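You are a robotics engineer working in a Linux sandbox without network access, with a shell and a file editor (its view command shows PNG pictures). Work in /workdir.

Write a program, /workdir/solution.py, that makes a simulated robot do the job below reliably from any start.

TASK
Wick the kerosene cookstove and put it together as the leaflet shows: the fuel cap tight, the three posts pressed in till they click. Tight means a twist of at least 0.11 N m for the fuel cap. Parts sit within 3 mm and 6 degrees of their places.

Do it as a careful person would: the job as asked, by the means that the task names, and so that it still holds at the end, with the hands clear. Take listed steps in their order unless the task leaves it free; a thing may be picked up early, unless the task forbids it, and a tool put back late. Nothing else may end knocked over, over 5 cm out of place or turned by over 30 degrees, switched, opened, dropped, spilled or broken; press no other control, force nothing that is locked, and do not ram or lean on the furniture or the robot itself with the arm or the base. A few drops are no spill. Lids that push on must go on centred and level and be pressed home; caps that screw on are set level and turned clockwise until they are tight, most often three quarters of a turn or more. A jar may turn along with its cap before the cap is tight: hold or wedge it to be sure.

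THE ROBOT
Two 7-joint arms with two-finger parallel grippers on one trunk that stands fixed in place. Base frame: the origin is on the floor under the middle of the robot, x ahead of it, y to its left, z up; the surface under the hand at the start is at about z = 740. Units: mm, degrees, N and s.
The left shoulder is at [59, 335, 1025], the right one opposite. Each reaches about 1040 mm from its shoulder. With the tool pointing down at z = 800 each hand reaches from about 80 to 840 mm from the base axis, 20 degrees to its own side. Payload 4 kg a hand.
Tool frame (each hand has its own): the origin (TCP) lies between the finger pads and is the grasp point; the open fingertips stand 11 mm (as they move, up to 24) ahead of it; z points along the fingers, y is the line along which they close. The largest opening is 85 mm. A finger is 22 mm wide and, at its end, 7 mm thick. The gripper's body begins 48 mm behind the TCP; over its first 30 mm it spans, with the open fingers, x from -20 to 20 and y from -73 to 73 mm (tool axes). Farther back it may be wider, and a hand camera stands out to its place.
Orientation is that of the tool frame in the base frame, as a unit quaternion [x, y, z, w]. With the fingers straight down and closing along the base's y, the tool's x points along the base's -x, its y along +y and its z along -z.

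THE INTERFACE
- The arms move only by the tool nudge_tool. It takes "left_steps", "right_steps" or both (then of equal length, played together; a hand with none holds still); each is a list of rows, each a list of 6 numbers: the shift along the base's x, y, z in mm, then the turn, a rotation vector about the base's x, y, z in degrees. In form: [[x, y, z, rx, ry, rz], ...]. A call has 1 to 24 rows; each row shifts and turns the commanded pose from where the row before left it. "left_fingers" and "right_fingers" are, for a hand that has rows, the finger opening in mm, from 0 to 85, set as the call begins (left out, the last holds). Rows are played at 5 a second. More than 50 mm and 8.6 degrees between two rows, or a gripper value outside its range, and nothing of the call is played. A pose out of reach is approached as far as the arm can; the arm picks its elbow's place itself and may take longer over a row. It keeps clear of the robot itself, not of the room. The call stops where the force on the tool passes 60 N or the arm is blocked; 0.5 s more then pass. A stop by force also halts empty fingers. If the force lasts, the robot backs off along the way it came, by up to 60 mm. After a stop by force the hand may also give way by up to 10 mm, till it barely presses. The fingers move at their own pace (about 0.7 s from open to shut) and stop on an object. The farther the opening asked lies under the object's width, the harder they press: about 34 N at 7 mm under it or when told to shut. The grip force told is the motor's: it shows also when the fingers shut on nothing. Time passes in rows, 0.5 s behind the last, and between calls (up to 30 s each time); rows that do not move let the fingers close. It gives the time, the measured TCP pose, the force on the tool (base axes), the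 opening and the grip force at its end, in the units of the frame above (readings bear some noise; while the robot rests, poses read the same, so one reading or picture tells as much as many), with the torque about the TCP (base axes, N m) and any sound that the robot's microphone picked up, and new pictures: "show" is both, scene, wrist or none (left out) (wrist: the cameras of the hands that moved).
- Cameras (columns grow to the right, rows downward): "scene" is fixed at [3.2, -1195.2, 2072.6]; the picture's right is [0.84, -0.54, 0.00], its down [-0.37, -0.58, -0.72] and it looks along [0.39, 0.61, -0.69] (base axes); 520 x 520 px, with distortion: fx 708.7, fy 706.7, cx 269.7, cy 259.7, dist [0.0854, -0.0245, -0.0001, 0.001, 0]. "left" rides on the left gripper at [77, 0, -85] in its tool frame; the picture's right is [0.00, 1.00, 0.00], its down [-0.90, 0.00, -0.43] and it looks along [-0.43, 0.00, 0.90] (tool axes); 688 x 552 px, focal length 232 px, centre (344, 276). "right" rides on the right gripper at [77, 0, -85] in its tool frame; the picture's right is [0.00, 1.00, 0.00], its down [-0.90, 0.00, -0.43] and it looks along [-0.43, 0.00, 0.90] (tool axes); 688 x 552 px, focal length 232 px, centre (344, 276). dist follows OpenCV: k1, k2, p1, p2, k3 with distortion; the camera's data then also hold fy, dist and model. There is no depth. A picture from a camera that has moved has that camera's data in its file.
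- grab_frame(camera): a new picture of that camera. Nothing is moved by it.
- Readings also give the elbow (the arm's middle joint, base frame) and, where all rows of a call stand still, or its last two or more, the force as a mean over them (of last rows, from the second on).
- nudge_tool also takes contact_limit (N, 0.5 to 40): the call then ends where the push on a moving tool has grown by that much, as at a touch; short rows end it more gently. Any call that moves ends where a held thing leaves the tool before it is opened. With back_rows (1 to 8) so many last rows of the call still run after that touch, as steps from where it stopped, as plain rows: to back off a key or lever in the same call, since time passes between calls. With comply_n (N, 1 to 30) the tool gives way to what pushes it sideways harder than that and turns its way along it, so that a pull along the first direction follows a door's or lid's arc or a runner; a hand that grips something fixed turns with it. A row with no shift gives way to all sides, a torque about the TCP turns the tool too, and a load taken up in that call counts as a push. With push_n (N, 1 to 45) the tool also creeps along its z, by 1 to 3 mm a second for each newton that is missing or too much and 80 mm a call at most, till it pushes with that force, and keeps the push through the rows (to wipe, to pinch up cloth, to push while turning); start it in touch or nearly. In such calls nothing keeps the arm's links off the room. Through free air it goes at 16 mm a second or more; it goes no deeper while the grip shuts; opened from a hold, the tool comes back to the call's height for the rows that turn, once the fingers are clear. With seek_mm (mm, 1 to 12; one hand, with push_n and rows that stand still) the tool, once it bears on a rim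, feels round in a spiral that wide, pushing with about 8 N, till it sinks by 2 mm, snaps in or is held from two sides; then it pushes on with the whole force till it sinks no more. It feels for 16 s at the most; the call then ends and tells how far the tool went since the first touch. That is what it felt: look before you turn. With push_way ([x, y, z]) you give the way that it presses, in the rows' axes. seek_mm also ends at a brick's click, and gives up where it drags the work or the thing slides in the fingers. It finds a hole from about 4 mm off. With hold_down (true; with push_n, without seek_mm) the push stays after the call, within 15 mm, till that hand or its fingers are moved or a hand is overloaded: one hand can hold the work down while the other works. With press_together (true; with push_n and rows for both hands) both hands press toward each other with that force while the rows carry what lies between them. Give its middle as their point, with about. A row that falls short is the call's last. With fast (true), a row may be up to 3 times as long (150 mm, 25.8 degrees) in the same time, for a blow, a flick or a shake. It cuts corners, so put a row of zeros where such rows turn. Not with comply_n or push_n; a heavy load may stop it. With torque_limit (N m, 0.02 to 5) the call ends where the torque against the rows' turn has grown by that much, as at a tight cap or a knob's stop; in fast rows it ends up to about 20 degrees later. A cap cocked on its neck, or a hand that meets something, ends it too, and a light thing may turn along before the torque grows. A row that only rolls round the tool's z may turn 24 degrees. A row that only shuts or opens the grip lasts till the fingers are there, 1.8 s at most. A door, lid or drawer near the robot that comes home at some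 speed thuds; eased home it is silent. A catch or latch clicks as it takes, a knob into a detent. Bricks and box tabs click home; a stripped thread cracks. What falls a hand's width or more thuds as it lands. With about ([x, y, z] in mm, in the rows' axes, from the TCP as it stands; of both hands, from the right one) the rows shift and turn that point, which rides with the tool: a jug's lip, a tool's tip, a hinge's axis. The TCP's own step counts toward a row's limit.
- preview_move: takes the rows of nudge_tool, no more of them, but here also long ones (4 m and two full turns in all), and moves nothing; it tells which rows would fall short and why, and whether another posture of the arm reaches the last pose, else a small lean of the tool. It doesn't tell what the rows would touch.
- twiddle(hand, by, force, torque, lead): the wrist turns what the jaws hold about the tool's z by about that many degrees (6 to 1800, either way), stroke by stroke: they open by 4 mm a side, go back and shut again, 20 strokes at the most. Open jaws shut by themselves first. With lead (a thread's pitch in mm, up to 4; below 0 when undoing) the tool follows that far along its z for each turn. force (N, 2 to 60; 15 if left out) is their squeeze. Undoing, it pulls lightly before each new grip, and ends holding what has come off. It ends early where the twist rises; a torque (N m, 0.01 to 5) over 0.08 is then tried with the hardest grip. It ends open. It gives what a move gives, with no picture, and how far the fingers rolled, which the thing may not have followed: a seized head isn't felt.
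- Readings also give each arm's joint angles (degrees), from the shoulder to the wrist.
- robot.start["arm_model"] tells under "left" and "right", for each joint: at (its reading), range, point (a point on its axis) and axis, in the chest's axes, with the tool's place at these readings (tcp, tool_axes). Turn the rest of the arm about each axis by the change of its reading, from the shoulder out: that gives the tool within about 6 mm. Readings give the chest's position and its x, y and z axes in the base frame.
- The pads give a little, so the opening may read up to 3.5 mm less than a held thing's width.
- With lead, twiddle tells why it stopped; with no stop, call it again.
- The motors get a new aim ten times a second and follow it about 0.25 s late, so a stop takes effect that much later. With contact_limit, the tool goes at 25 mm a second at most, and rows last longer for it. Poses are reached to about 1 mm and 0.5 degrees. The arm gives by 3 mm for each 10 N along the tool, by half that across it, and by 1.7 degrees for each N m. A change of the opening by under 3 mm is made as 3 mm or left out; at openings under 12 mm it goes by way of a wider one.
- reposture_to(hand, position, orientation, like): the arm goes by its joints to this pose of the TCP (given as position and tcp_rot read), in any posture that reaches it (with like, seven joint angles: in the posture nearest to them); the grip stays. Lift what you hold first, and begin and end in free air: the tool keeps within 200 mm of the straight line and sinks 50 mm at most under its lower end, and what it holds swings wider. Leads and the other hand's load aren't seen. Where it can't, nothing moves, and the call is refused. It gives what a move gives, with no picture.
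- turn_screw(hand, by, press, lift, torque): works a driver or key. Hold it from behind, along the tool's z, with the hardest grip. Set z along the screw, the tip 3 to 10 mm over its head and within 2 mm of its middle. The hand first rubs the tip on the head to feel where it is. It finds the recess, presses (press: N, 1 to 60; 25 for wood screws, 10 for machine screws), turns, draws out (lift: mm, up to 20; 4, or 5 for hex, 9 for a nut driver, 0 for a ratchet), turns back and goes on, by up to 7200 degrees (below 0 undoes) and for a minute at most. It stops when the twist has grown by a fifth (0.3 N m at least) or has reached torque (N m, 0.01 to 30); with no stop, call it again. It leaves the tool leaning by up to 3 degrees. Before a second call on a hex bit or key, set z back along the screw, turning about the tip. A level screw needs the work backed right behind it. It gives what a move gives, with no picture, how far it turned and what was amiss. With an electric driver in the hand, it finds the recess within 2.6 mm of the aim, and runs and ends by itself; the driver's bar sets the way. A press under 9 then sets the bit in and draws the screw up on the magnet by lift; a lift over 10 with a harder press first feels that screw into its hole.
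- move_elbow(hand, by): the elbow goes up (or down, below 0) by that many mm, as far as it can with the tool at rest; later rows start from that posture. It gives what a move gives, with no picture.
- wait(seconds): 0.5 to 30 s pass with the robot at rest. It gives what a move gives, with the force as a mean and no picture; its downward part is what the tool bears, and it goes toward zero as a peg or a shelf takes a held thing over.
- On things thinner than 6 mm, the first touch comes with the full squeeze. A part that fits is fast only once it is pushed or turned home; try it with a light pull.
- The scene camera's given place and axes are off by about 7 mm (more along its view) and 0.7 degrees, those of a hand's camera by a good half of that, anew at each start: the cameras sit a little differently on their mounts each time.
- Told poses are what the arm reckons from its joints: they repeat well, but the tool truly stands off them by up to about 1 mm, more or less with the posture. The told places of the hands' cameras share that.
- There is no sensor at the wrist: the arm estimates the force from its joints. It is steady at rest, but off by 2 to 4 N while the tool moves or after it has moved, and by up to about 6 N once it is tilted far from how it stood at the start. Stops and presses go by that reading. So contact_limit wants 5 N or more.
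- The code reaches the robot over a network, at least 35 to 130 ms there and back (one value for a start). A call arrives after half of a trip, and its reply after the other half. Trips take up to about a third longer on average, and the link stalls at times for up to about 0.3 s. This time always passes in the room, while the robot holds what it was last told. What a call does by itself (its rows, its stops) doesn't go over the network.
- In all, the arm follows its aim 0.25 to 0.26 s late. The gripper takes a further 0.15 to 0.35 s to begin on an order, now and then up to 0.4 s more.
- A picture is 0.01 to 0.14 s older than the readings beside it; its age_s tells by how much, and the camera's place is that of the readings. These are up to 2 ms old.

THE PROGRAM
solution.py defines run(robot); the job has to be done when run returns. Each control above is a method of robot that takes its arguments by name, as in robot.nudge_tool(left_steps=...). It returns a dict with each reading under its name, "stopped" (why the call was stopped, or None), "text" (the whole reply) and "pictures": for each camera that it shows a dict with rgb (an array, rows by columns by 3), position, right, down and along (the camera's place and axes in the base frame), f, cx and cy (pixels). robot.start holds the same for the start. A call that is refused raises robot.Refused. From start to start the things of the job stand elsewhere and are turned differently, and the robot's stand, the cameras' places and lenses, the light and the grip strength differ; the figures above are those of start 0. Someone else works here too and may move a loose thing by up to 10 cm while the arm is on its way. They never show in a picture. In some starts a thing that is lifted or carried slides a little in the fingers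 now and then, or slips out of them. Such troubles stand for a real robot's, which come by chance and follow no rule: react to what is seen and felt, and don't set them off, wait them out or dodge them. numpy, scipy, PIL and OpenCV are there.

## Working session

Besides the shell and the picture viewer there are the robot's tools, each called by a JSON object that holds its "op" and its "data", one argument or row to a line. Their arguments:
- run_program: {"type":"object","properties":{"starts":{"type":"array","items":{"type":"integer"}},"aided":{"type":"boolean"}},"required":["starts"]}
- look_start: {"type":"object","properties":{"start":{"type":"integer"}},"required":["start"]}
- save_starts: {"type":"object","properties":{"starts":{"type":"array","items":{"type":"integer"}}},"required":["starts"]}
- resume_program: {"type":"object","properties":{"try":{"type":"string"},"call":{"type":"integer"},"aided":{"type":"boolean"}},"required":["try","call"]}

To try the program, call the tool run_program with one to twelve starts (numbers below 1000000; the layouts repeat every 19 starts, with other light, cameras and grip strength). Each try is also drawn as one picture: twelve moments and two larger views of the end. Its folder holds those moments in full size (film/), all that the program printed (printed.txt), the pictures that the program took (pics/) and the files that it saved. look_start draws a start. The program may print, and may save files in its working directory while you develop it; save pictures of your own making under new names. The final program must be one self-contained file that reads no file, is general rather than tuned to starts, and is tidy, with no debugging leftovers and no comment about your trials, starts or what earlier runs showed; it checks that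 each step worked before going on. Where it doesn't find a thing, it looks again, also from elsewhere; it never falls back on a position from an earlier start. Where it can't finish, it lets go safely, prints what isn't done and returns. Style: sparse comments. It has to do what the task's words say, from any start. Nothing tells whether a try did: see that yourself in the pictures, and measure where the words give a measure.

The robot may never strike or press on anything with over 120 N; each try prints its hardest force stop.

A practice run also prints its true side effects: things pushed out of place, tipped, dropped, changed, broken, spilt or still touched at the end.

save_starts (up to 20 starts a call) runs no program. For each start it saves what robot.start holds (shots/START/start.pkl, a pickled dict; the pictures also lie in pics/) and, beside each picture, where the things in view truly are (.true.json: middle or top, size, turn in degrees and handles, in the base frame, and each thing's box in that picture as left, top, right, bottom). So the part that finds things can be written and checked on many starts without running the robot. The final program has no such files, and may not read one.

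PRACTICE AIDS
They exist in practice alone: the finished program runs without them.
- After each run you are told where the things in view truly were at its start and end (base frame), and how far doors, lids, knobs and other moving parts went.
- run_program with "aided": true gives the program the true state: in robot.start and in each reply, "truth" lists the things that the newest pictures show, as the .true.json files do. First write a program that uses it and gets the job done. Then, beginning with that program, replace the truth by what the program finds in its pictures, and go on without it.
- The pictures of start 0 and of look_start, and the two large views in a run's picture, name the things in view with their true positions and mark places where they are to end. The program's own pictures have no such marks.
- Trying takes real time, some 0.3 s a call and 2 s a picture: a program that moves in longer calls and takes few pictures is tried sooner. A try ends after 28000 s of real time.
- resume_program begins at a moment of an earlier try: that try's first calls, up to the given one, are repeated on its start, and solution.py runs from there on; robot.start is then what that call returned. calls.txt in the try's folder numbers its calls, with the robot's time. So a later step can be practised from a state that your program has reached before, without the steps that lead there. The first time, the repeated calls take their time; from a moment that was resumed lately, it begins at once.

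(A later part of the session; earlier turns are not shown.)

```bash
cd /workdir && cat src/e_bench.py src/f_plan.py
```

```text
# ---------------------------------------------------------------- what is where

HEADROOM = 25.0
COUNTS = {WICK: len(TUBES), POST: len(SOCKETS)}


def parking(side, stove):
    return Pose((470, stove[1] + (400 if side == "left" else -500), 1100), tool_axes(0, 12))


class Thing:
    def __init__(self, shape, pose, views=(), fitted=False):
        self.shape, self.pose, self.views, self.fitted = shape, pose, list(views), fitted

    @property
    def middle(self):
        return self.pose(self.shape.middle)

    @property
    def points(self):
        return self.pose(self.shape.skin)

    @property
    def is_askew(self):
        return not is_level(self.pose) and 5 < self.pose.tilt < 175

    def holds(self, rod):
        return norm(rod.pose.p - self.pose.p) < 10


class Bench:
    """The stove, the board and all parts that have been found. A part that is lost or held has no place here."""

    def __init__(self, stove, views):
        self.stove = Thing(STOVE, stove)
        self.board = Thing(BOARD, fit(BOARD, Pose(stove(X * BOARD_AHEAD)), views, (5, 5, 0, 0, 0, 1)).pose)
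        self.things, self.phantoms = [self.stove], []
        self.parking = {side: parking(side, stove.p) for side in SIDES}

    def all(self, shape, fitted=False):
        return [thing for thing in self.things if thing.shape is shape and thing.fitted == fitted]

    def missing(self, shape):
        return COUNTS.get(shape, 1) - sum(thing.shape is shape for thing in self.things)

    def forget(self, thing):
        """Drops a thing that turned out not to be at its place."""
        self.things.remove(thing)
        self.phantoms.append(thing)

    def add(self, thing):
        """Takes in a thing that seems to show, unless the same sight has misled twice."""
        alike = sum(other.shape is thing.shape and norm(other.middle - thing.middle) < 12 for other in self.phantoms)
        if alike < 2:
            self.things.append(thing)
        return alike < 2

    def ceiling(self, place=np.zeros(3), radius=np.inf, but=None):
        """The height over which a hand may travel, everywhere or just round one place."""
        points = np.concatenate([thing.points for thing in self.things if thing is not but])
        return points[norm(points[:, :2] - place[:2]) < radius, 2].max(initial=BOARD_Z) + HEADROOM

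    def floor(self, points):
        on_board = (np.abs(self.board.pose.inv(points)[..., :2]) < BOARD_HALF).all(-1)
        return np.where(on_board, BOARD_Z, TABLE_Z)

    def cloud(self, but=None):
        return np.concatenate([thing.points for thing in self.things + [self.board] if thing is not but])

    def screens(self, point, but=None):
        return [(thing.shape, thing.pose) for thing in self.things
                if thing is not but and norm((thing.middle - point)[:2]) < 170]

    def room(self, places):
        """How far each place lies, in plan, from every thing and from the leaflet and walls."""
        points = self.cloud()
        return cKDTree(points[np.abs(points[:, 2] - BOARD_Z) > 0.01, :2]).query(places[..., :2])[0]

    def free_spots(self, thing):
        """A few level places with room for the thing and a hand, handy to both the thing and the robot."""
        spots = self.board.pose(grid((-280, -460, 0), (100, 420, 0), 20).reshape(-1, 3))
        spots[:, 2] = self.floor(spots)
        rim = spots[:, None] + polar(thing.shape.radius + 15, np.arange(0, 360, 45))
        room = self.room(spots) - thing.shape.radius
        usable = (self.floor(rim) == spots[:, 2:]).all(1) & (room > 35) & (spots[:, 0] > 430)
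        cost = norm(spots - thing.middle) / 3 + np.abs(spots[:, 0] - 520) - np.minimum(room, 140)
        chosen = []
        for spot in spots[usable][np.argsort(cost[usable])]:
            if len(chosen) < 4 and all(norm(spot - other) > 110 for other in chosen):
                chosen.append(spot)
        return chosen

    def gaps(self, shape, pose):
        """How far the pose lies over the floor, and how far its points lie from all known things."""
        points = pose(shape.skin)
        others = cKDTree(np.concatenate([thing.points for thing in self.things]))
        return np.percentile(points[:, 2] - self.floor(points), 1), others.query(points[::3])[0]

    def rests_freely(self, shape, pose):
        """Whether the pose stands on the floor, outside all known things."""
        over_floor, apart = self.gaps(shape, pose)
        in_leaflet = (np.abs(self.board.pose.inv(pose(shape.middle)) - (260, 0, 0)) < (100, 212, 99)).all()
        return -4 < over_floor < 7 and not in_leaflet and np.mean(apart < 4) < 0.08

    def is_propped(self, shape, pose):
        """Whether the pose touches a known thing without passing through it."""
        over_floor, apart = self.gaps(shape, pose)
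        return over_floor > -4 and apart.min() < 6 and np.mean(apart < 2) < 0.12

    def views_of(self, shape, pose, edges):
        views = nearest(edges.views, pose(shape.middle))
        for view in views:
            view.screens = self.screens(pose.p)
        return views

    def room_on(self, edges):
        rows, columns = edges.places.shape[:2]
        return np.kron(self.room(edges.places[::2, ::2]), np.ones((2, 2)))[:rows, :columns]

    def sightings(self, shape, count, edges):
        """The fits of the shape on the floor, each with its views, the clearest first."""
        standing = shape in STANDS.values()
        allowed = self.room_on(edges) > min(8, shape.radius / 3)
        rests, found = resting(shape, (BOARD_Z,) if standing else (TABLE_Z, BOARD_Z)), []
        # A rod on end shows so little that it would never compete with one on its side.
        groups = [list(group) for _, group in groupby(rests, lambda rest: shape in HOLDERS and rest.tilt < 45)]
        for poses in (poses for group in groups for poses in edges.peaks(shape, group, allowed, 2 * count + 2)):
            views = self.views_of(shape, poses[0], edges)
            fits = [refit(shape, pose, views) for pose in poses]
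            fits += [fit_leaning(shape, pose, views) for pose in poses if abs(pose.axis[2]) < 1e-6]
            best = max((f for f in fits if self.rests_freely(shape, f.pose)),
                       key=lambda f: f.evidence + 0.04 * f.count * is_level(f.pose), default=None)
            if best and colour_fits(shape, best.pose, views):
                found.append((best, views))
        found.sort(key=lambda pair: -pair[0].support)
        dev('search', shape.name, np.round([f.support for f, _ in found], 2))
        return [(best, views) for best, views in found if best.support > (0.28 if standing else 0.38)]

    def perch(self, shape, edges):
        """The clearest fit of the shape on or against other things, with its views, or None."""
        plain, found = BARE_RING if shape is RING else shape, []
        allowed = self.room_on(edges) < max(shape.radius, shape.height / 2)
        for pose in edges.likeliest(plain, perching(plain, self.ceiling() - HEADROOM), allowed, 30):
            views = self.views_of(shape, pose, edges)
            best = fit_leaning(plain, pose, views, (9, 7, 5, 3, 2, 1.5))
            if shape is RING and best.support > 0.3:
                best = max((fit_leaning(RING, best.pose @ spin(a), views) for a in range(0, 120, 6)),
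                           key=lambda f: f.evidence)
            if self.is_propped(shape, best.pose) and colour_fits(shape, best.pose, views):
                found.append((best, views))
        dev('perch', shape.name, sorted(((round(f.support, 2), f.count, (f.pose(shape.middle) - self.stove.pose.p).round().astype(int).tolist(), round(f.pose.tilt)) for f, _ in found), reverse=True)[:6])
        return max((pair for pair in found if pair[0].support > 0.48), key=lambda pair: pair[0].evidence, default=None)

    def on_stove(self, thing):
        return norm((thing.middle - self.stove.pose.p)[:2]) < STOVE.radius

    def in_holder(self, thing):
        return any(holder.holds(thing) for holder in self.all(HOLDERS.get(thing.shape)))

    def empty_holders(self, rod):
        return [holder for holder in self.all(HOLDERS[rod]) if not any(map(holder.holds, self.all(rod)))]

    def search_holders(self, rod, edges):
        """Adds the missing rods that stand in a holder, be it a known one or not."""
        for holder in self.empty_holders(rod):
            views = [view for view in nearest(edges.views, holder.middle, 3) if view.shows(holder.middle)]
            if self.missing(rod) and views and is_filled(holder.shape, holder.pose, views):
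                self.add(Thing(rod, holder.pose))
        unseen = min(self.missing(rod), COUNTS[rod] - len(self.all(HOLDERS[rod])))
        for (pose, _, _), _ in self.sightings(STANDS[rod], unseen, edges) if unseen > 0 else ():
            if self.missing(rod) and self.rests_freely(STANDS[rod], pose) and self.add(Thing(rod, pose)):
                self.things.append(Thing(HOLDERS[rod], pose))

    def search(self, shape, edges, aloft=False):
        """Adds the missing parts of this shape that show in the edge map; with aloft, also one that is propped up."""
        if shape in HOLDERS:
            self.search_holders(shape, edges)
        if not self.missing(shape):
            return
        sightings = self.sightings(shape, self.missing(shape), edges)
        clearest = max((found.support for found, _ in sightings), default=0)
        perch = aloft and clearest < 0.7 and self.perch(shape, edges)
        if perch and perch[0].support > clearest + 0.06:
            self.add(Thing(shape, perch[0].pose, perch[1]))
        for found, views in sightings:
            if self.missing(shape) and self.rests_freely(shape, found.pose):
                self.add(Thing(shape, found.pose, views))


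# ---------------------------------------------------------------- choosing how to hold a part

Grasp = namedtuple("Grasp", "pose width opening cost")
Move = namedtuple("Move", "cost arm grasp pick put")
LOOK_BACK, ELBOW_ROOM, STEEPEST = 55.0, 40.0, 63.0


def pinch(pitch, low, width, opening, past=None, wall=0.0, cost=0.0):
    """A grasp in the part's frame. The fingers lean by pitch, end low over the foot and reach past the axis."""
    sin, cos = abs(np.sin(np.radians(pitch))), np.cos(np.radians(pitch))
    past = 11 + 4 * sin if past is None else past
    tip = Pose(((past - 11 * cos) * np.sign(pitch), wall, low + 11 * sin), tool_axes(0, pitch))
    return Grasp(tip @ Pose(-UP * tip_reach(width)), width, opening, cost + (pitch / 45) ** 2 + 0.3 * (pitch < 0))


def moved(grasp, change):
    return grasp._replace(pose=change @ grasp.pose)


def end_for_end(shape):
    return Pose(UP * shape.height, turn(X * 180))


# Steep grasps stand a lying part up; those across it only turn or shift it.
LEANS, STEEP, ACROSS = (0, 15, 28, 40), (45, 58, -45, -58), (72, 90, 108, -72, -90, -108)
GRASPS = {
    CAP: [pinch(a, low, 30, 46, cost=low / 20) for a in LEANS for low in (3, 7)]
    + [moved(pinch(a, 3, 30, 46, past=12), change) for a in STEEP for change in (Pose(), end_for_end(CAP))]
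    + [pinch(a, -2, 30, 46, past=9) for a in (90, -90)],
    WICK: [pinch(a, 41.5, 8, 24) for a in LEANS] + [pinch(a, 34, 8, 24, past=2.6, cost=1) for a in STEEP]
    + [pinch(a, low, 8, 17, past=2.6, cost=low / 50) for a in ACROSS[:2] for low in (18, 32, 45)],
    NARROW: [pinch(a, low, 55, 74, cost=low / 25) for a in LEANS for low in (42, 54)]
    + [pinch(a, 36, 55, 74, cost=2) for a in STEEP] + [pinch(a, 24, 55, 70, cost=2) for a in ACROSS[:3]],
    SPREADER: [pinch(a, 11, 14, 32) for a in LEANS + (50, 58, -15, -28)]
    + [pinch(a, abs(a) / 5 - 22, 59, 72, past=5) for a in (105, 118, 130, -105, -118, -130)],
    WIDE: [pinch(a, low, 3.8, 20, wall=wall, cost=(low - 62) / 12)
           for a in (0, 14, 26, 36) for low in (62, 67, 73) for wall in (-45.3, 45.3)]
    + [pinch(a, 69, 3.8, 20, wall=wall, cost=1) for a in STEEP[:2] for wall in (-45.3, 45.3)],
    CASING: [pinch(a, 83, 3.8, 20, wall=wall) for a in (0, 12, 22, 32) + STEEP[:2] for wall in (-57, 57)],
    POST: [pinch(a, 98 + a / 6, 13.6, 30) for a in LEANS]
    + [pinch(a, low, 13.6, 30, past=5, cost=1) for a in STEEP for low in (70, 95)]
    + [pinch(a, low, 13.6, 24, past=4.5, cost=abs(low - 57) / 30) for a in ACROSS for low in (25, 57, 90)],
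    RING: [moved(pinch(a, 5.5, 6.9, 26, cost=way / 300), spin(LUGS[0]) @ Pose(X * 52) @ spin(way))
           for a in (0, 12, 24, 34) for way in (0, 180)],
}


def on_shoulder(grasp):
    """The pinch of a post's pin that leans like grasp and bears on the shoulder with the fingers' lowest edge."""
    x, _, z = grasp.pose.axis
    return pinch(round(np.degrees(np.arctan2(x, -z))), POST_SHOULDER + 1, 7, 22, past=-22 * z)


def back(tool, distance=LOOK_BACK):
    return tool @ Pose(-UP * distance)


def released(grasp):
    return min(grasp.opening, max(grasp.width + 8, 13))


class Planner:
    """Weighs the ways to work on one thing by the arms' postures and by the room round the hand."""

    def __init__(self, bench, arms, thing, failed=()):
        self.bench, self.arms, self.thing, self.failed = bench, arms, thing, failed
        self.clouds = {}
        for arm, other in (arms, arms[::-1]):
            parked = bench.parking[other.side](grid((-90, -90, -420), (90, 90, 30), 30).reshape(-1, 3))
            self.clouds[arm] = np.concatenate([bench.cloud(but=thing), parked])

    def crowding(self, arm, tool, opening, sweep=0.0):
        """0 with room to spare, 1 at the least room allowed, infinite beyond; the hand comes from sweep back."""
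        boxes = hand_boxes(opening)
        corners = tool(hand_points(opening))
        over_floor = (corners[:, 2] - self.bench.floor(corners)).reshape(-1, 8).min(1)
        boxes[:, 4] -= sweep
        q = tool.inv(self.clouds[arm])
        q = q[(np.abs(q[:, 0]) < 120) & (np.abs(q[:, 1]) < 100) & (q[:, 2] < 45) & (q[:, 2] > -460)]
        apart = norm(np.maximum(boxes[:, None, ::2] - q, q - boxes[:, None, 1::2]).clip(0)).min(1, initial=99)
        fingers = np.arange(len(boxes)) < 4
        least, ample = np.where(fingers, 0.7, 4), np.where(fingers, 5, 16)
        worst = ((ample - np.minimum(apart, over_floor + 0.3)) / (ample - least)).max()
        return np.inf if worst > 1 else max(worst, 0) ** 2

    def effort(self, arm, tool, riding, ceiling):
        """The strain of working at the pose, of looking at it and of lifting things away from it."""
        if 180 - tool.tilt > STEEPEST:
            return np.inf
        across = MIRROR[arm.side][1] * (tool.p - self.bench.stove.pose.p)[1]
        total = strain(arm.side, tool) + (max(0, across) / 200) ** 2
        for pose in (back(tool), raised(tool, riding, ceiling)):
            if total < np.inf:
                total += strain(arm.side, pose) / 2
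        return total

    def options(self, arm, grasp, poses):
        """(effort, pose) for each turn of each pose about its own axis, the easiest first."""
        shape, rated = self.thing.shape, []
        riding = riding_points(grasp.width, Load(shape, grasp.pose.inv, grasp))
        for pose in poses:
            ceiling = self.bench.ceiling(pose.p, shape.radius + ELBOW_ROOM, self.thing)
            turns = range(0, 360, 120) if shape is RING else bearing(pose.R[2]) + np.arange(0, 360, 15)
            rated += [(self.effort(arm, p @ grasp.pose, riding, ceiling), p) for p in (pose @ spin(a) for a in turns)]
        return sorted((option for option in rated if option[0] < np.inf), key=lambda option: option[0])

    def roomiest(self, arm, grasp, options, limit, picking=False):
        """The cheapest option under limit. To pick, the hand comes along its axis; else it goes straight up or down."""
        best, opening = None, grasp.opening if picking else released(grasp)
        for effort, pose in options:
            if effort >= limit:
                break
            tool = pose @ grasp.pose
            cost = effort + 1.5 * self.crowding(arm, tool, opening, LOOK_BACK * picking)
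            if cost < limit and all(self.crowding(arm, tool + UP * h, opening) < np.inf for h in (20, 55)):
                limit, best = cost, pose
        return (limit, best) if best else (np.inf, None)

    def putting(self, arm, targets):
        """The best of the targets for what the arm holds, or None."""
        grasp = arm.load.grasp
        return self.roomiest(arm, grasp, self.options(arm, grasp, targets), np.inf)[1]

    def move(self, targets, start=None, limit=99):
        """The best way to take the thing to one of the targets, or None. Pick and put are poses of the thing."""
        shape, start, best = self.thing.shape, start or self.thing.pose, Move(limit, *[None] * 4)
        stances = [start] + [start @ end_for_end(shape)] * (shape in REVERSIBLE)
        for grasp in sorted(GRASPS[shape], key=lambda grasp: grasp.cost):
            for arm in self.arms:
                picks = targets and grasp.cost < best.cost and self.options(arm, grasp, stances)
                puts = picks and self.options(arm, grasp, targets)
                if puts:
                    base = grasp.cost + 0.4 * arm.at(self.bench.parking[arm.side], 15, 8)
                    base += 0.7 * sum(move.arm is arm and move.grasp is grasp for move in self.failed)
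                    spare = best.cost - base
                    put_cost, put = self.roomiest(arm, grasp, puts, spare - picks[0][0])
                    pick_cost, pick = self.roomiest(arm, grasp, picks, spare - put_cost, picking=True)
                    if pick:
                        best = Move(base + pick_cost + put_cost, arm, grasp, pick, put)
        return best if best.arm else None

    def laying(self, targets):
        """The best way to lay the thing on its side so that a second move can take it to a target, or None."""
        for spot in self.bench.free_spots(self.thing):
            poses = [on_floor(self.thing.shape, turn(polar(90, a))) + spot for a in range(0, 360, 30)]
            seconds = [(self.move(targets, pose, 7), pose) for pose in poses]
            for limit in (4, 5, 7):
                first = self.move([pose for second, pose in seconds if second and second.cost < limit])
                if first:
                    return first
        return None

    def tipping(self):
        """The best way to set an overturned spreader on edge, so that it settles on its foot when let go."""
        poses = [on_floor(SPREADER, turn(polar(tilt, a))) for tilt in (50, 62, 73) for a in range(0, 360, 30)]
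        return self.move([pose + spot for spot in self.bench.free_spots(self.thing)[:2] for pose in poses])
```

```bash
cd /workdir && cat src/g_job.py src/h_run.py src/z_dev.py
```

```text
# ---------------------------------------------------------------- the job

# A seat's place on the stove, how deep its part goes in, and how far short of that it may come to bear.
Seat = namedtuple("Seat", "shape place depth slack")
STEPS = ([Seat(CAP, NECK - UP * 5, 6, 3.5)]
         + [Seat(WICK, (*TUBES[k, :2], TANK_TOP), 35, 15) for k in (0, 7, 1, 6, 2, 5, 3, 4)]
         + [Seat(NARROW, UP * PLATE_TOP, 28, 3.2), Seat(SPREADER, UP * (PLATE_TOP + 63), 8, 3.5),
            Seat(WIDE, UP * PLATE_TOP, 75, 3.2), Seat(CASING, UP * PLATE_TOP, 82, 3.2)]
         + [Seat(POST, (*socket[:2], TANK_TOP), 18, 12) for socket in SOCKETS]
         + [Seat(RING, UP * (TANK_TOP + POST_SHOULDER), 12, 5)])
SEARCH_ORDER = (CASING, RING, WIDE, NARROW, SPREADER, CAP, WICK, POST)
NEAR_HOPS = [np.zeros(3), *polar(2, [0, 180, 60, 240, 120, 300])]
FAR_HOPS = list(polar(4, [0, 180, 45, 225, 90, 270, 135, 315]))
# How far a part may slide along and turn about the tool's axes in the fingers.
PLAY = {CAP: (1.5, 0.3, 2, 0, 0, 0), SPREADER: (1.5, 0.3, 2, 0, 0, 0), NARROW: (3, 0.7, 3, 0, 3, 0),
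        **dict.fromkeys((WIDE, CASING, RING), (3, 0.7, 3, 3, 3, 0))}
TOUCH, FIRST_PUSH = 7.0, 24.0


def is_tight(torques, idle, twist=0.28):
    """Asks for well over the 0.11 N m of the task, since torques are only estimated from the joints."""
    return sum(torque - idle > twist for torque in torques[-5:]) >= 3


class Job:
    def __init__(self, robot):
        self.rig = Rig(robot)
        self.arms = tuple(self.rig.arms.values())
        self.bench, self.last_seen, self.failed, self.stove_checked = None, {}, [], False
        self.stoves = {}  # the stove's pose as each arm reckons it

    def planner(self, thing):
        return Planner(self.bench, self.arms, thing, self.failed)

    # -------- getting about

    def travel(self, arm, goal, fingers=None):
        """Goes straight up, over everything, and straight down to goal."""
        if goal is not self.bench.parking[arm.side]:
            self.park(*(other for other in self.arms if other is not arm))
        riding, ceiling = riding_points(arm.opening, arm.load), self.bench.ceiling()

        def clear(tool):
            if not arm.load:
                return tool
            return raised(tool, riding, self.bench.ceiling(tool(arm.load.pose.p), arm.load.shape.radius + ELBOW_ROOM))

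        start = clear(arm.pose)
        if not arm.at(arm.aloft(start, ceiling), 3, 2):
            arm.follow(start, arm.aloft(start, ceiling))
        arm.fly(clear(goal), ceiling, fingers)
        if not arm.at(goal, 1, 0.5):
            arm.follow(clear(goal), goal)

    def park(self, *arms):
        for arm in arms:
            if not arm.at(self.bench.parking[arm.side], 15, 8):
                self.travel(arm, self.bench.parking[arm.side])

    # -------- looking

    def find_stove(self, arm, middle):
        """Looks down on where the stove seems to be, then from further back and from the sides."""
        for shift in ((0, 0, 0), (-120, 0, 0), (-80, 150, 0), (-80, -150, 0)):
            burner = Pose(middle + shift + UP * PLATE_TOP, tool_axes(arm.heading_to(middle), 25))
            arm.fly(back(burner, 230), 0)
            views = [arm.view()]
            found = fit_stove(spot_stove(views)[0], views)
            if found.support > 0.25:
                return Pose((*found.pose.p[:2], BOARD_Z), found.pose.R)
        raise Hopeless("the stove is not to be seen")

    def survey(self):
        """Finds the stove, calibrates both hand cameras on it and finds the parts."""
        pictures = self.rig.reading["pictures"]
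        middle, _ = spot_stove([View(pictures["scene"])] + [View(pictures[arm.side], arm) for arm in self.arms])
        self.arms[1].fly(parking("right", middle), 0)
        stove, views = self.find_stove(self.arms[0], middle), []
        for arm in self.arms:
            burner, close = Pose(stove.p + UP * PLATE_TOP, tool_axes(arm.heading_to(stove.p), 25)), []
            for distance, roll in ((230, 0), (230, 80), (115, 80), (115, -80), (115, 0)):
                arm.fly(back(burner, distance) @ spin(roll), 0)
                close.append(arm.view())
            self.stoves[arm] = stove = calibrate(arm, stove, close)
            dev('cal', arm.side, fmt(stove), np.round([support(STOVE, stove, [v])[0] for v in close], 2))
            arm.follow(arm.pose + UP * 100)
            views += close[:1] + self.sweep(arm, self.survey_spots(arm))
            arm.fly(parking(arm.side, stove.p), 0)
        self.bench = Bench(stove, views)
        edges = EdgeMap(views, stove.p[:2] + (-330, -600), stove.p[:2] + (300, 560))
        for shape in SEARCH_ORDER:
            self.bench.search(shape, edges)
        for shape in SEARCH_ORDER:
            self.look_for(shape)

    def survey_spots(self, arm):
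        spots = np.array([(-30, -200, 0), (-30, -400, 0), (-200, -400, 0), (-200, -200, 0)])
        return self.stoves[arm].p + spots * MIRROR[arm.side]

    def sweep(self, arm, spots, height=1050):
        views = []
        for x, y, _ in spots:
            arm.fly(Pose((x, y, height), tool_axes(0, np.interp(x, (450, 650), (12, 22)))), 0, 85)
            views.append(arm.view())
        return views

    def look_for(self, shape):
        """Searches for missing parts of the shape round where one was last seen, then everywhere."""
        stove = self.bench.stove.pose.p
        rounds = [self.last_seen.get(shape, stove) + (-30, 0, 0) + polar(75, [45, 135, 225, 315])]
        rounds += [self.survey_spots(arm) for arm in self.arms]
        rounds += [stove + polar(150, [80, 180, 280]) + (-100, 0, 0)]
        rounds += [stove + polar(90, [0, 120, 240]) + (90, y, 0) for y in (-420, 330)]
        for spots in rounds:
            if not self.bench.missing(shape):
                return
            spots = np.clip(spots, (400, stove[1] - 520, 0), (stove[0] + 110, stove[1] + 420, 0))
            middle = spots.mean(0)
            arm = self.arms[int(middle[1] < stove[1])]
            height = max(1020, self.bench.ceiling() + 75)
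            self.travel(arm, Pose((*spots[0, :2], height), tool_axes(0, 22)), 85)
            edges = EdgeMap(self.sweep(arm, spots, height), middle[:2] - 260, middle[:2] + 260, height - 30)
            self.bench.search(shape, edges, aloft=True)

    def look_again(self, thing, view):
        """Refines the thing's pose from close by; forgets a thing that is not where it was."""
        shape = STANDS[thing.shape] if self.bench.in_holder(thing) else thing.shape
        view.screens = self.bench.screens(thing.middle, but=thing)
        found = refit(shape, thing.pose, [view] + ([] if is_level(thing.pose) and shape is not POST else thing.views))
        share = support(shape, found.pose, [view])[0]
        dev('again', shape.name, f'{share:.2f}', (found.pose.p - thing.pose.p).round(1), versus(thing.shape, found.pose))
        if shape is thing.shape:
            there = share > 0.3 and colour_fits(shape, found.pose, [view])
        else:
            there = is_filled(HOLDERS[thing.shape], thing.pose, [view])
        if not there:
            self.bench.forget(thing)
            raise Trouble(f"the {thing.shape.name} is not where it was")
        # A standing post mirrors its surroundings, so that one view places it worse than several did.
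        if shape is not STANDS[POST]:
            thing.pose = found.pose

    def check_load(self, arm, view):
        """Measures how the part lies in the fingers. Rods hang straight, and the camera sees them end on."""
        shape, pose, _ = arm.load
        tool = arm.pose
        dev('load', shape.name, 'nominal', versus(shape, tool @ pose))
        if shape in PLAY:
            view.screens = self.bench.screens(tool(pose.p))
            found = fit_shaken(shape, tool @ pose, view, PLAY[shape], tool.R, tool(UP * (tip_reach(arm.opening) - 6)))
            dev('  fit', f'{found.support:.2f}/{found.count}', versus(shape, found.pose))
            if found.support > 0.42:
                arm.load = arm.load._replace(pose=tool.inv @ found.pose)

    def check_stove(self, arm, view):
        """Makes sure that the stove under the held part stands where it stood; else finds it anew."""
        stove = self.stoves[arm]
        view.screens = self.bench.screens(stove.p) + [(arm.load.shape, arm.pose @ arm.load.pose)]
        found = fit(STOVE, stove, [view], (2, 2, 0, 0, 0, 0), (4, 3, 2, 1.5))
        dev('stove', f'{found.support:.2f}/{found.count}', (found.pose.p - stove.p).round(1))
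        checked, self.stove_checked = self.stove_checked, False
        hidden = found.count < 25 or angle(view.camera.p - stove(UP * PLATE_TOP), UP) > 55
        if checked or hidden or found.support > 0.3 and norm(found.pose.p - stove.p) < 2.5:
            return
        self.let_go()
        self.travel(arm, Pose(stove.p + (-70, 0, 280), tool_axes(arm.heading_to(stove.p), 25)), 85)
        view = arm.view()
        rough = Pose(spot_stove([view])[0], stove.R)
        view.screens = [(thing.shape, rough @ stove.inv @ thing.pose) for thing in self.bench.things if thing.fitted]
        found = best_fit(STOVE, [rough @ spin(a) for a in range(-45, 46, 15)], [view], (9, 9, 0, 0, 0, 9))
        if found.support < 0.25:
            raise Hopeless("the stove is no longer to be seen")
        if norm(found.pose(NECK) - stove(NECK)) > 2:
            change = found.pose @ stove.inv
            self.stoves = {other: change @ pose for other, pose in self.stoves.items()}
            for thing in self.bench.things:
                if thing.fitted or thing is self.bench.stove:
                    thing.pose = change @ thing.pose
        self.stove_checked = True
        raise Trouble("the stove did not show at its place")

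    def sits(self, thing, view):
        """Whether the picture shows the part in its seat."""
        view.screens = self.bench.screens(thing.middle, but=thing)
        if thing.shape is WICK:
            return is_plugged(thing.pose(UP * (TUBES[0, 2] - TANK_TOP)), [view])
        found = fit(thing.shape, thing.pose, [view], (2, 2, 2, 2, 2, 0), (4, 3, 2, 1.5))
        off = found.pose(thing.shape.middle) - thing.middle
        dev('seated', f'{found.support:.2f}/{found.count}', off.round(1), round(found.pose.tilt, 1), versus(thing.shape, thing.pose))
        off, tilt = norm(off * (1, 1, 0.6)), found.pose.tilt
        return off < 3 and tilt < 4 and found.support > 0.29 + 0.02 * (off + tilt)

    def check_seat(self, arm, thing):
        """Looks at a part that was let go, if need be twice. One that sits askew is loose again."""
        if self.sits(thing, arm.view()):
            return
        arm.follow(arm.aloft(back(arm.pose + UP * 20, 35), 0))
        view = arm.view()
        if self.sits(thing, view):
            return
        found = fit_shaken(thing.shape, thing.pose + UP * 4, view, (5, 5, 5, 7, 7, 0), np.eye(3), thing.middle)
        self.last_seen[thing.shape] = thing.middle
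        thing.pose, thing.fitted = found.pose, False
        if thing.shape is WICK or found.support < 0.42:
            self.bench.things.remove(thing)
        raise Trouble(f"the {thing.shape.name} does not sit in its place")

    # -------- handling

    def pick(self, thing, move):
        arm, grasp = move.arm, move.grasp
        hold = thing.pose.inv @ move.pick @ grasp.pose
        self.last_seen[thing.shape] = thing.middle
        self.travel(arm, back(thing.pose @ hold), grasp.opening)
        self.look_again(thing, arm.view())
        # Lit from above, a wick seems to lie higher than it does.
        tool = thing.pose @ hold - UP * 3 * (thing.shape is WICK and thing.is_askew)
        arm.follow(back(tool, LOOK_BACK - 8))
        if arm.follow(tool, stride=4, contact_limit=TOUCH) or arm.at(tool, 2.5, 2):
            arm.settle(tool)
            arm.grip(0)
        if arm.opening < 1 or abs(arm.opening - grasp.width) > 3:
            self.bench.forget(thing)
            self.withdraw(arm, grasp.opening)
            raise Trouble(f"the fingers missed the {thing.shape.name}")
        self.bench.things.remove(thing)
        arm.load = Load(thing.shape, grasp.pose.inv, grasp)

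    def withdraw(self, arm, opening):
        arm.load = None
        arm.grip(opening)
        arm.follow(arm.aim + UP * 25, stride=10)
        arm.follow(arm.aim + UP * 40)

    def lower(self, arm, pose, seat):
        """Brings the held part down to pose; where it bears on a rim, it hops round till it goes in."""
        tool, height = pose @ arm.load.pose.inv, seat.depth + 4
        ahead = spin(bearing(cross(tool.R[:, 1], UP)))
        # A part that bears a little high wherever it hops has sunk in the fingers.
        for hop, sunk in [(hop, 0) for hop in NEAR_HOPS] + [(hop, 5) for hop in NEAR_HOPS + FAR_HOPS]:
            goal = tool + ahead(hop)
            if arm.follow(goal + UP * height, stride=3, contact_limit=TOUCH):
                arm.settle(goal + UP * height)
                if height < 40 or arm.follow(goal + UP * 12, stride=3.5, contact_limit=TOUCH):
                    arm.follow(goal - UP * 3, stride=2, contact_limit=TOUCH)
            height = arm.pose.p[2] - tool.p[2]
            dev('lower', seat.shape.name, hop.round(1), (arm.pose.p - tool.p).round(1))
            if height < min(seat.slack + sunk, max(seat.depth - 3, seat.slack + 1)):
                return
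            height += 4
            arm.follow(arm.pose + UP * 5)
        raise Trouble(f"the {seat.shape.name} does not go in")

    def push_straight(self, arm, tool, force):
        """Pushes down till it clicks or the force is reached. The arm yields aslant, so each step steers it back."""
        for _ in range(14):
            if "snap" in self.rig.sounds or arm.read("ft_force")[2] > force or arm.pose.p[2] < tool.p[2] - 6:
                break
            if not arm.play([(*(tool.p - arm.pose.p)[:2], -3.5, *rotvec(tool.R @ arm.pose.R.T))]):
                break
        arm.follow(arm.pose)
        return "snap" in self.rig.sounds

    def press_post(self, arm, pose):
        """Presses the held post home; one that asks for more than the grip's friction, by its shoulder."""
        grasp = arm.load.grasp
        if self.push_straight(arm, pose @ grasp.pose, FIRST_PUSH):
            return
        arm.load = None
        for shift in (0, 1, -1):
            tool = pose @ on_shoulder(grasp).pose @ Pose(Y * shift)
            arm.grip(released(grasp))
            arm.follow(tool + UP * 4)
            arm.grip(8)
            arm.follow(tool, stride=2)
            arm.grip(0)
            if self.push_straight(arm, tool, 40):
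                return
        self.withdraw(arm, grasp.opening)
        self.bench.things.append(Thing(POST, pose))
        raise Hopeless("a post does not click")

    def screw_cap(self, cap):
        """Turns the cap in short strokes, which keep the fingers off the burner plate, till it bears the twist."""
        def tool(arm, roll):
            return self.stoves[arm] @ Pose(NECK + UP * (tip_reach(30) - 4), tool_axes(roll, 0))

        arm = min(self.arms, key=lambda arm: strain(arm.side, back(tool(arm, 0))))

        def torque():
            return arm.read("ft_torque")[2]

        def regrip():
            arm.grip(37)
            arm.follow(tool(arm, 40))
            arm.settle(tool(arm, 40))
            idle.append(torque())
            arm.grip(0)
            if abs(arm.opening - 30) > 3:
                self.withdraw(arm, 37)
                self.bench.things.remove(cap)
                raise Trouble("the fuel cap is not on its neck")

        self.travel(arm, back(tool(arm, 0), 30), 42)
        arm.follow(tool(arm, 0), stride=4, contact_limit=TOUCH)
        idle, tight = [], False
        for _ in range(24):
            regrip()
            if arm.play([(0, 0, -0.2, 0, 0, -13.3)] * 6, torque_limit=0.42) and torque() < np.median(idle) + 0.27:
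                idle.append(torque())
                continue
            # A stop by torque turns the cap back a little, so the last bit goes in measured steps.
            regrip()
            torques = []
            while len(torques) < 26 and not is_tight(torques, np.median(idle)):
                arm.play([(0, 0, 0, 0, 0, -3), np.zeros(6), np.zeros(6)])
                torques.append(torque())
            arm.play([np.zeros(6)] * 5, 37)
            tight = is_tight(torques, np.median(idle)) and is_tight(torques, torque(), 0.2)
            dev('twists', len(idle), round(np.median(idle), 2), np.round(torques[-8:], 2), torque(), tight)
            if tight:
                break
        self.withdraw(arm, 37)
        home = self.stoves[arm] @ Pose(NECK - UP * 12)
        found = fit(CAP, home, [arm.view()], (0.5, 0.5, 4, 0, 0, 0), (4, 3, 2, 1.5))
        dev('cap', f'{found.support:.2f}', (found.pose.p - home.p).round(1), versus(CAP, found.pose))
        cap.pose = home
        if not tight or found.support > 0.35 and found.pose.p[2] > home.p[2] + 3.3:
            raise Hopeless("the fuel cap does not screw down tight")

    def carry(self, arm, pose, seat):
        self.travel(arm, (pose + UP * (seat.depth + 18)) @ arm.load.grasp.pose)
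        view = arm.view()
        self.check_load(arm, view)
        self.check_stove(arm, view)
        self.rig.sounds = ""
        self.lower(arm, pose, seat)

    def install(self, thing, move, seat):
        arm, shape = move.arm, thing.shape
        self.pick(thing, move)
        pose = self.stoves[arm] @ self.bench.stove.pose.inv @ move.put
        try:
            self.carry(arm, pose, seat)
            if shape is POST:
                self.press_post(arm, pose)
        except Slipped:
            # What slips out right over its seat has most likely fallen into it.
            if norm((arm.pose.p - pose(move.grasp.pose.p))[:2]) > 25:
                raise
            if shape is POST:
                self.bench.things.append(Thing(POST, pose))
                raise
        self.withdraw(arm, released(move.grasp))
        fitted = Thing(shape, pose, fitted=True)
        self.bench.things.append(fitted)
        if shape is not POST:
            self.check_seat(arm, fitted)
        if shape is CAP:
            self.screw_cap(fitted)

    def rests_for(self, thing):
        """Where the thing may be stood: a rod in a holder, anything else on a free spot."""
        if thing.shape in HOLDERS:
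            return [holder.pose for holder in self.bench.empty_holders(thing.shape)]
        return [Pose(spot) for spot in self.bench.free_spots(thing)]

    def shift(self, thing, move):
        self.pick(thing, move)
        self.put_down(move.arm, move.put)

    def put_down(self, arm, pose):
        shape, _, grasp = arm.load
        depth = HOLDERS[shape].height if shape in HOLDERS else 0
        self.travel(arm, pose @ grasp.pose + UP * (depth + 25))
        self.check_load(arm, arm.view())
        self.lower(arm, pose, Seat(shape, None, depth + 4, 12))
        self.last_seen[shape] = pose.p
        if round(pose.tilt) in RESTS.get(STANDS.get(shape), ()) + RESTS[shape]:
            self.bench.things.append(Thing(shape, pose))
        self.withdraw(arm, grasp.opening)

    def standing_up(self, thing, targets):
        """The best move to one of the targets, or None. The lie of an askew wick is too uncertain for that."""
        return None if thing.shape is WICK and thing.is_askew else self.planner(thing).move(targets)

    def better_pose(self, thing, target):
        """The best move to a pose that is easier to work from, or None."""
        rests = self.rests_for(thing)
        move = self.standing_up(thing, rests)
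        if move or thing.shape is RING or thing.pose.tilt < 60 and thing.shape is not WICK:
            return move
        if thing.shape is SPREADER:
            return self.planner(thing).tipping()
        return self.planner(thing).laying(rests if thing.shape in HOLDERS else [target])

    def detour(self, thing, target):
        """The thing to shift first and its move: this one to a better pose, or a neighbour out of the way."""
        move = self.better_pose(thing, target)
        if move:
            return thing, move
        loose = [other for other in self.bench.things if other.shape in GRASPS and other.shape not in HOLDERS
                 and not other.fitted and other is not thing]
        for other in sorted(loose, key=lambda other: norm(other.middle - thing.middle))[:3]:
            self.bench.things.remove(other)
            helps = self.better_pose(thing, target)
            self.bench.things.append(other)
            move = helps and self.planner(other).move(self.rests_for(other))
            if move:
                return other, move
        self.bench.forget(thing)
        raise Trouble(f"the {thing.shape.name} is out of reach")

    def candidates(self, shape, target):
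        """The loose parts of the shape, the handiest first; what lies on the stove has to go before all others."""
        things = sorted(self.bench.all(shape),
                        key=lambda thing: (thing.pose.tilt > 5, thing.pose.p[0] + norm(thing.pose.p - target.p)))
        if not things:
            raise Hopeless(f"the {shape.name} is not to be found")
        return [thing for thing in things if self.bench.on_stove(thing)] or things

    def do(self, seat):
        """Gets one part into its seat."""
        shape = lost = seat.shape
        for _ in range(14):
            move, target = None, self.bench.stove.pose @ Pose(seat.place)
            try:
                self.let_go()
                for kind in dict.fromkeys((lost, shape)):
                    self.look_for(kind)
                for thing in self.candidates(shape, target):
                    move = self.standing_up(thing, [target])
                    dev('plan', shape.name, move and (move.arm.side, round(float(move.cost), 1), round(180 - move.grasp.pose.tilt)), fmt(thing.pose))
                    if move:
                        return self.install(thing, move, seat)
                thing, move = self.detour(thing, target)
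                dev('detour', thing.shape.name, move.arm.side, round(float(move.cost), 1), fmt(move.put))
                self.shift(thing, move)
            except Trouble as trouble:
                print(f"{trouble}; trying again")
                self.failed += [move] if move else []
                if isinstance(trouble, Slipped):
                    lost, self.last_seen[trouble.shape] = trouble.shape, trouble.place
        raise Hopeless(f"the {shape.name} is not in its place")

    def let_go(self):
        """Sets down whatever a hand still holds: neatly if it can, else just as it is held."""
        for arm in (arm for arm in self.arms if arm.load):
            thing = Thing(arm.load.shape, arm.pose @ arm.load.pose)
            put = self.planner(thing).putting(arm, self.rests_for(thing))
            with suppress(Trouble):
                if put:
                    self.put_down(arm, put)
            if arm.load:
                spot, opening = self.bench.free_spots(thing)[0], arm.load.grasp.opening
                tool = arm.pose + (spot - thing.middle) * (1, 1, 0)
                tool = raised(tool - UP * 1000, riding_points(arm.opening, arm.load), spot[2])
                self.travel(arm, tool + UP * 25)
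                arm.follow(tool, stride=3, contact_limit=TOUCH)
                self.last_seen[thing.shape] = spot
                self.withdraw(arm, opening)


def run(robot):
    job, todo = Job(robot), list(STEPS)
    try:
        job.survey()
        while todo:
            job.do(todo[0])
            todo.pop(0)
    except Exception as reason:
        print(f"Stopped: {reason}. Not done: {', '.join(seat.shape.name for seat in todo)}.")
    if job.bench:
        try:
            job.let_go()
            job.park(*job.arms)
        except Exception as reason:
            print(f"The hands are not parked: {reason}.")


import pickle, time
from PIL import Image
_JOB = []; _init = Job.__init__
def _devinit(self, robot): _init(self, robot); _JOB[:] = [self]
Job.__init__ = _devinit
_N = [0]; _RIG = []
_view, _call = Arm.view, Rig.call
def _devview(self):
    v = _view(self); _N[0] += 1; v.n = _N[0]
    pic = self.rig.reading['pictures'][self.side]
    d = {k: x for k, x in pic.items() if k != 'rgb'}
    d.update(side=self.side, p=v.tool.p, R=v.tool.R, opening=v.opening, mount=(self.mount.p, self.mount.R), truth=self.rig.reading.get('truth'), call=self.rig.__dict__.get('n', 0))
    ld = self.load; job = _JOB[0] if _JOB else None
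    d['load'] = ld and (ld.shape.name, ld.pose.p, ld.pose.R, ld.grasp.width)
    if job and job.bench: d['things'] = [(t.shape.name, t.pose.p, t.pose.R, t.fitted) for t in job.bench.things]; d['stove'] = (job.stoves[self].p, job.stoves[self].R)
    pickle.dump(d, open(f'v{_N[0]:03d}.pkl', 'wb')); Image.fromarray(v.rgb).save(f'v{_N[0]:03d}.png', compress_level=1)
    log('view', _N[0], self.side)
    return v
def log(*a):
    with open('log.txt', 'a') as f: print(*a, file=f)
def _devcall(self, name, **a):
    _RIG[:] = [self]; t = time.time(); r = _call(self, name, **a); self.n = self.__dict__.get('n', 0) + 1
    h = a.get('hand') or ('left' if 'left_steps' in a else 'right')
    if name not in ('grab_frame',):
        extra = [l[:150] for l in r['text'].split('\n') if not l.startswith(('left_', 'right_', 'chest', 'time', 'left joints', 'right joints'))]
        opts = {k: v for k, v in a.items() if not k.endswith('steps') and k not in ('hand', 'position', 'orientation', 'like')}
        log(self.n, name[:5], h[0], len(a.get(h + '_steps', [])), opts or '', 't', r.get('time'), f'({time.time() - t:.1f})', r.get(h + '_position'), 'F', r.get(h + '_ft_force'), 'T', r.get(h + '_ft_torque'), 'o', r.get(h + '_opening'), 'q', [int(x) for x in r.get(h + '_joint angles', [])], extra or '')
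    return r
Arm.view, Rig.call = _devview, _devcall
def fmt(P): return f'{P.p.round(1)} ax{P.axis.round(3)} yaw{bearing(P.R[:, 0]):.1f}'
def dev(*a, quiet=False): log('#-' if quiet else '##', *a)
NAMES = {WICK: 'cotton wick'}
def versus(shape, pose):
    """estimate minus truth"""
    c = pose(shape.middle); L = [t for t in _RIG[0].reading.get('truth') or [] if t['name'] == NAMES.get(shape, shape.name)]
    if not L: return '-'
    t = min(L, key=lambda t: norm(c - t['centre']))
    return f"err{(c - t['centre']).round(1)} tilt {pose.tilt:.1f}/{t['tilt']}"
```

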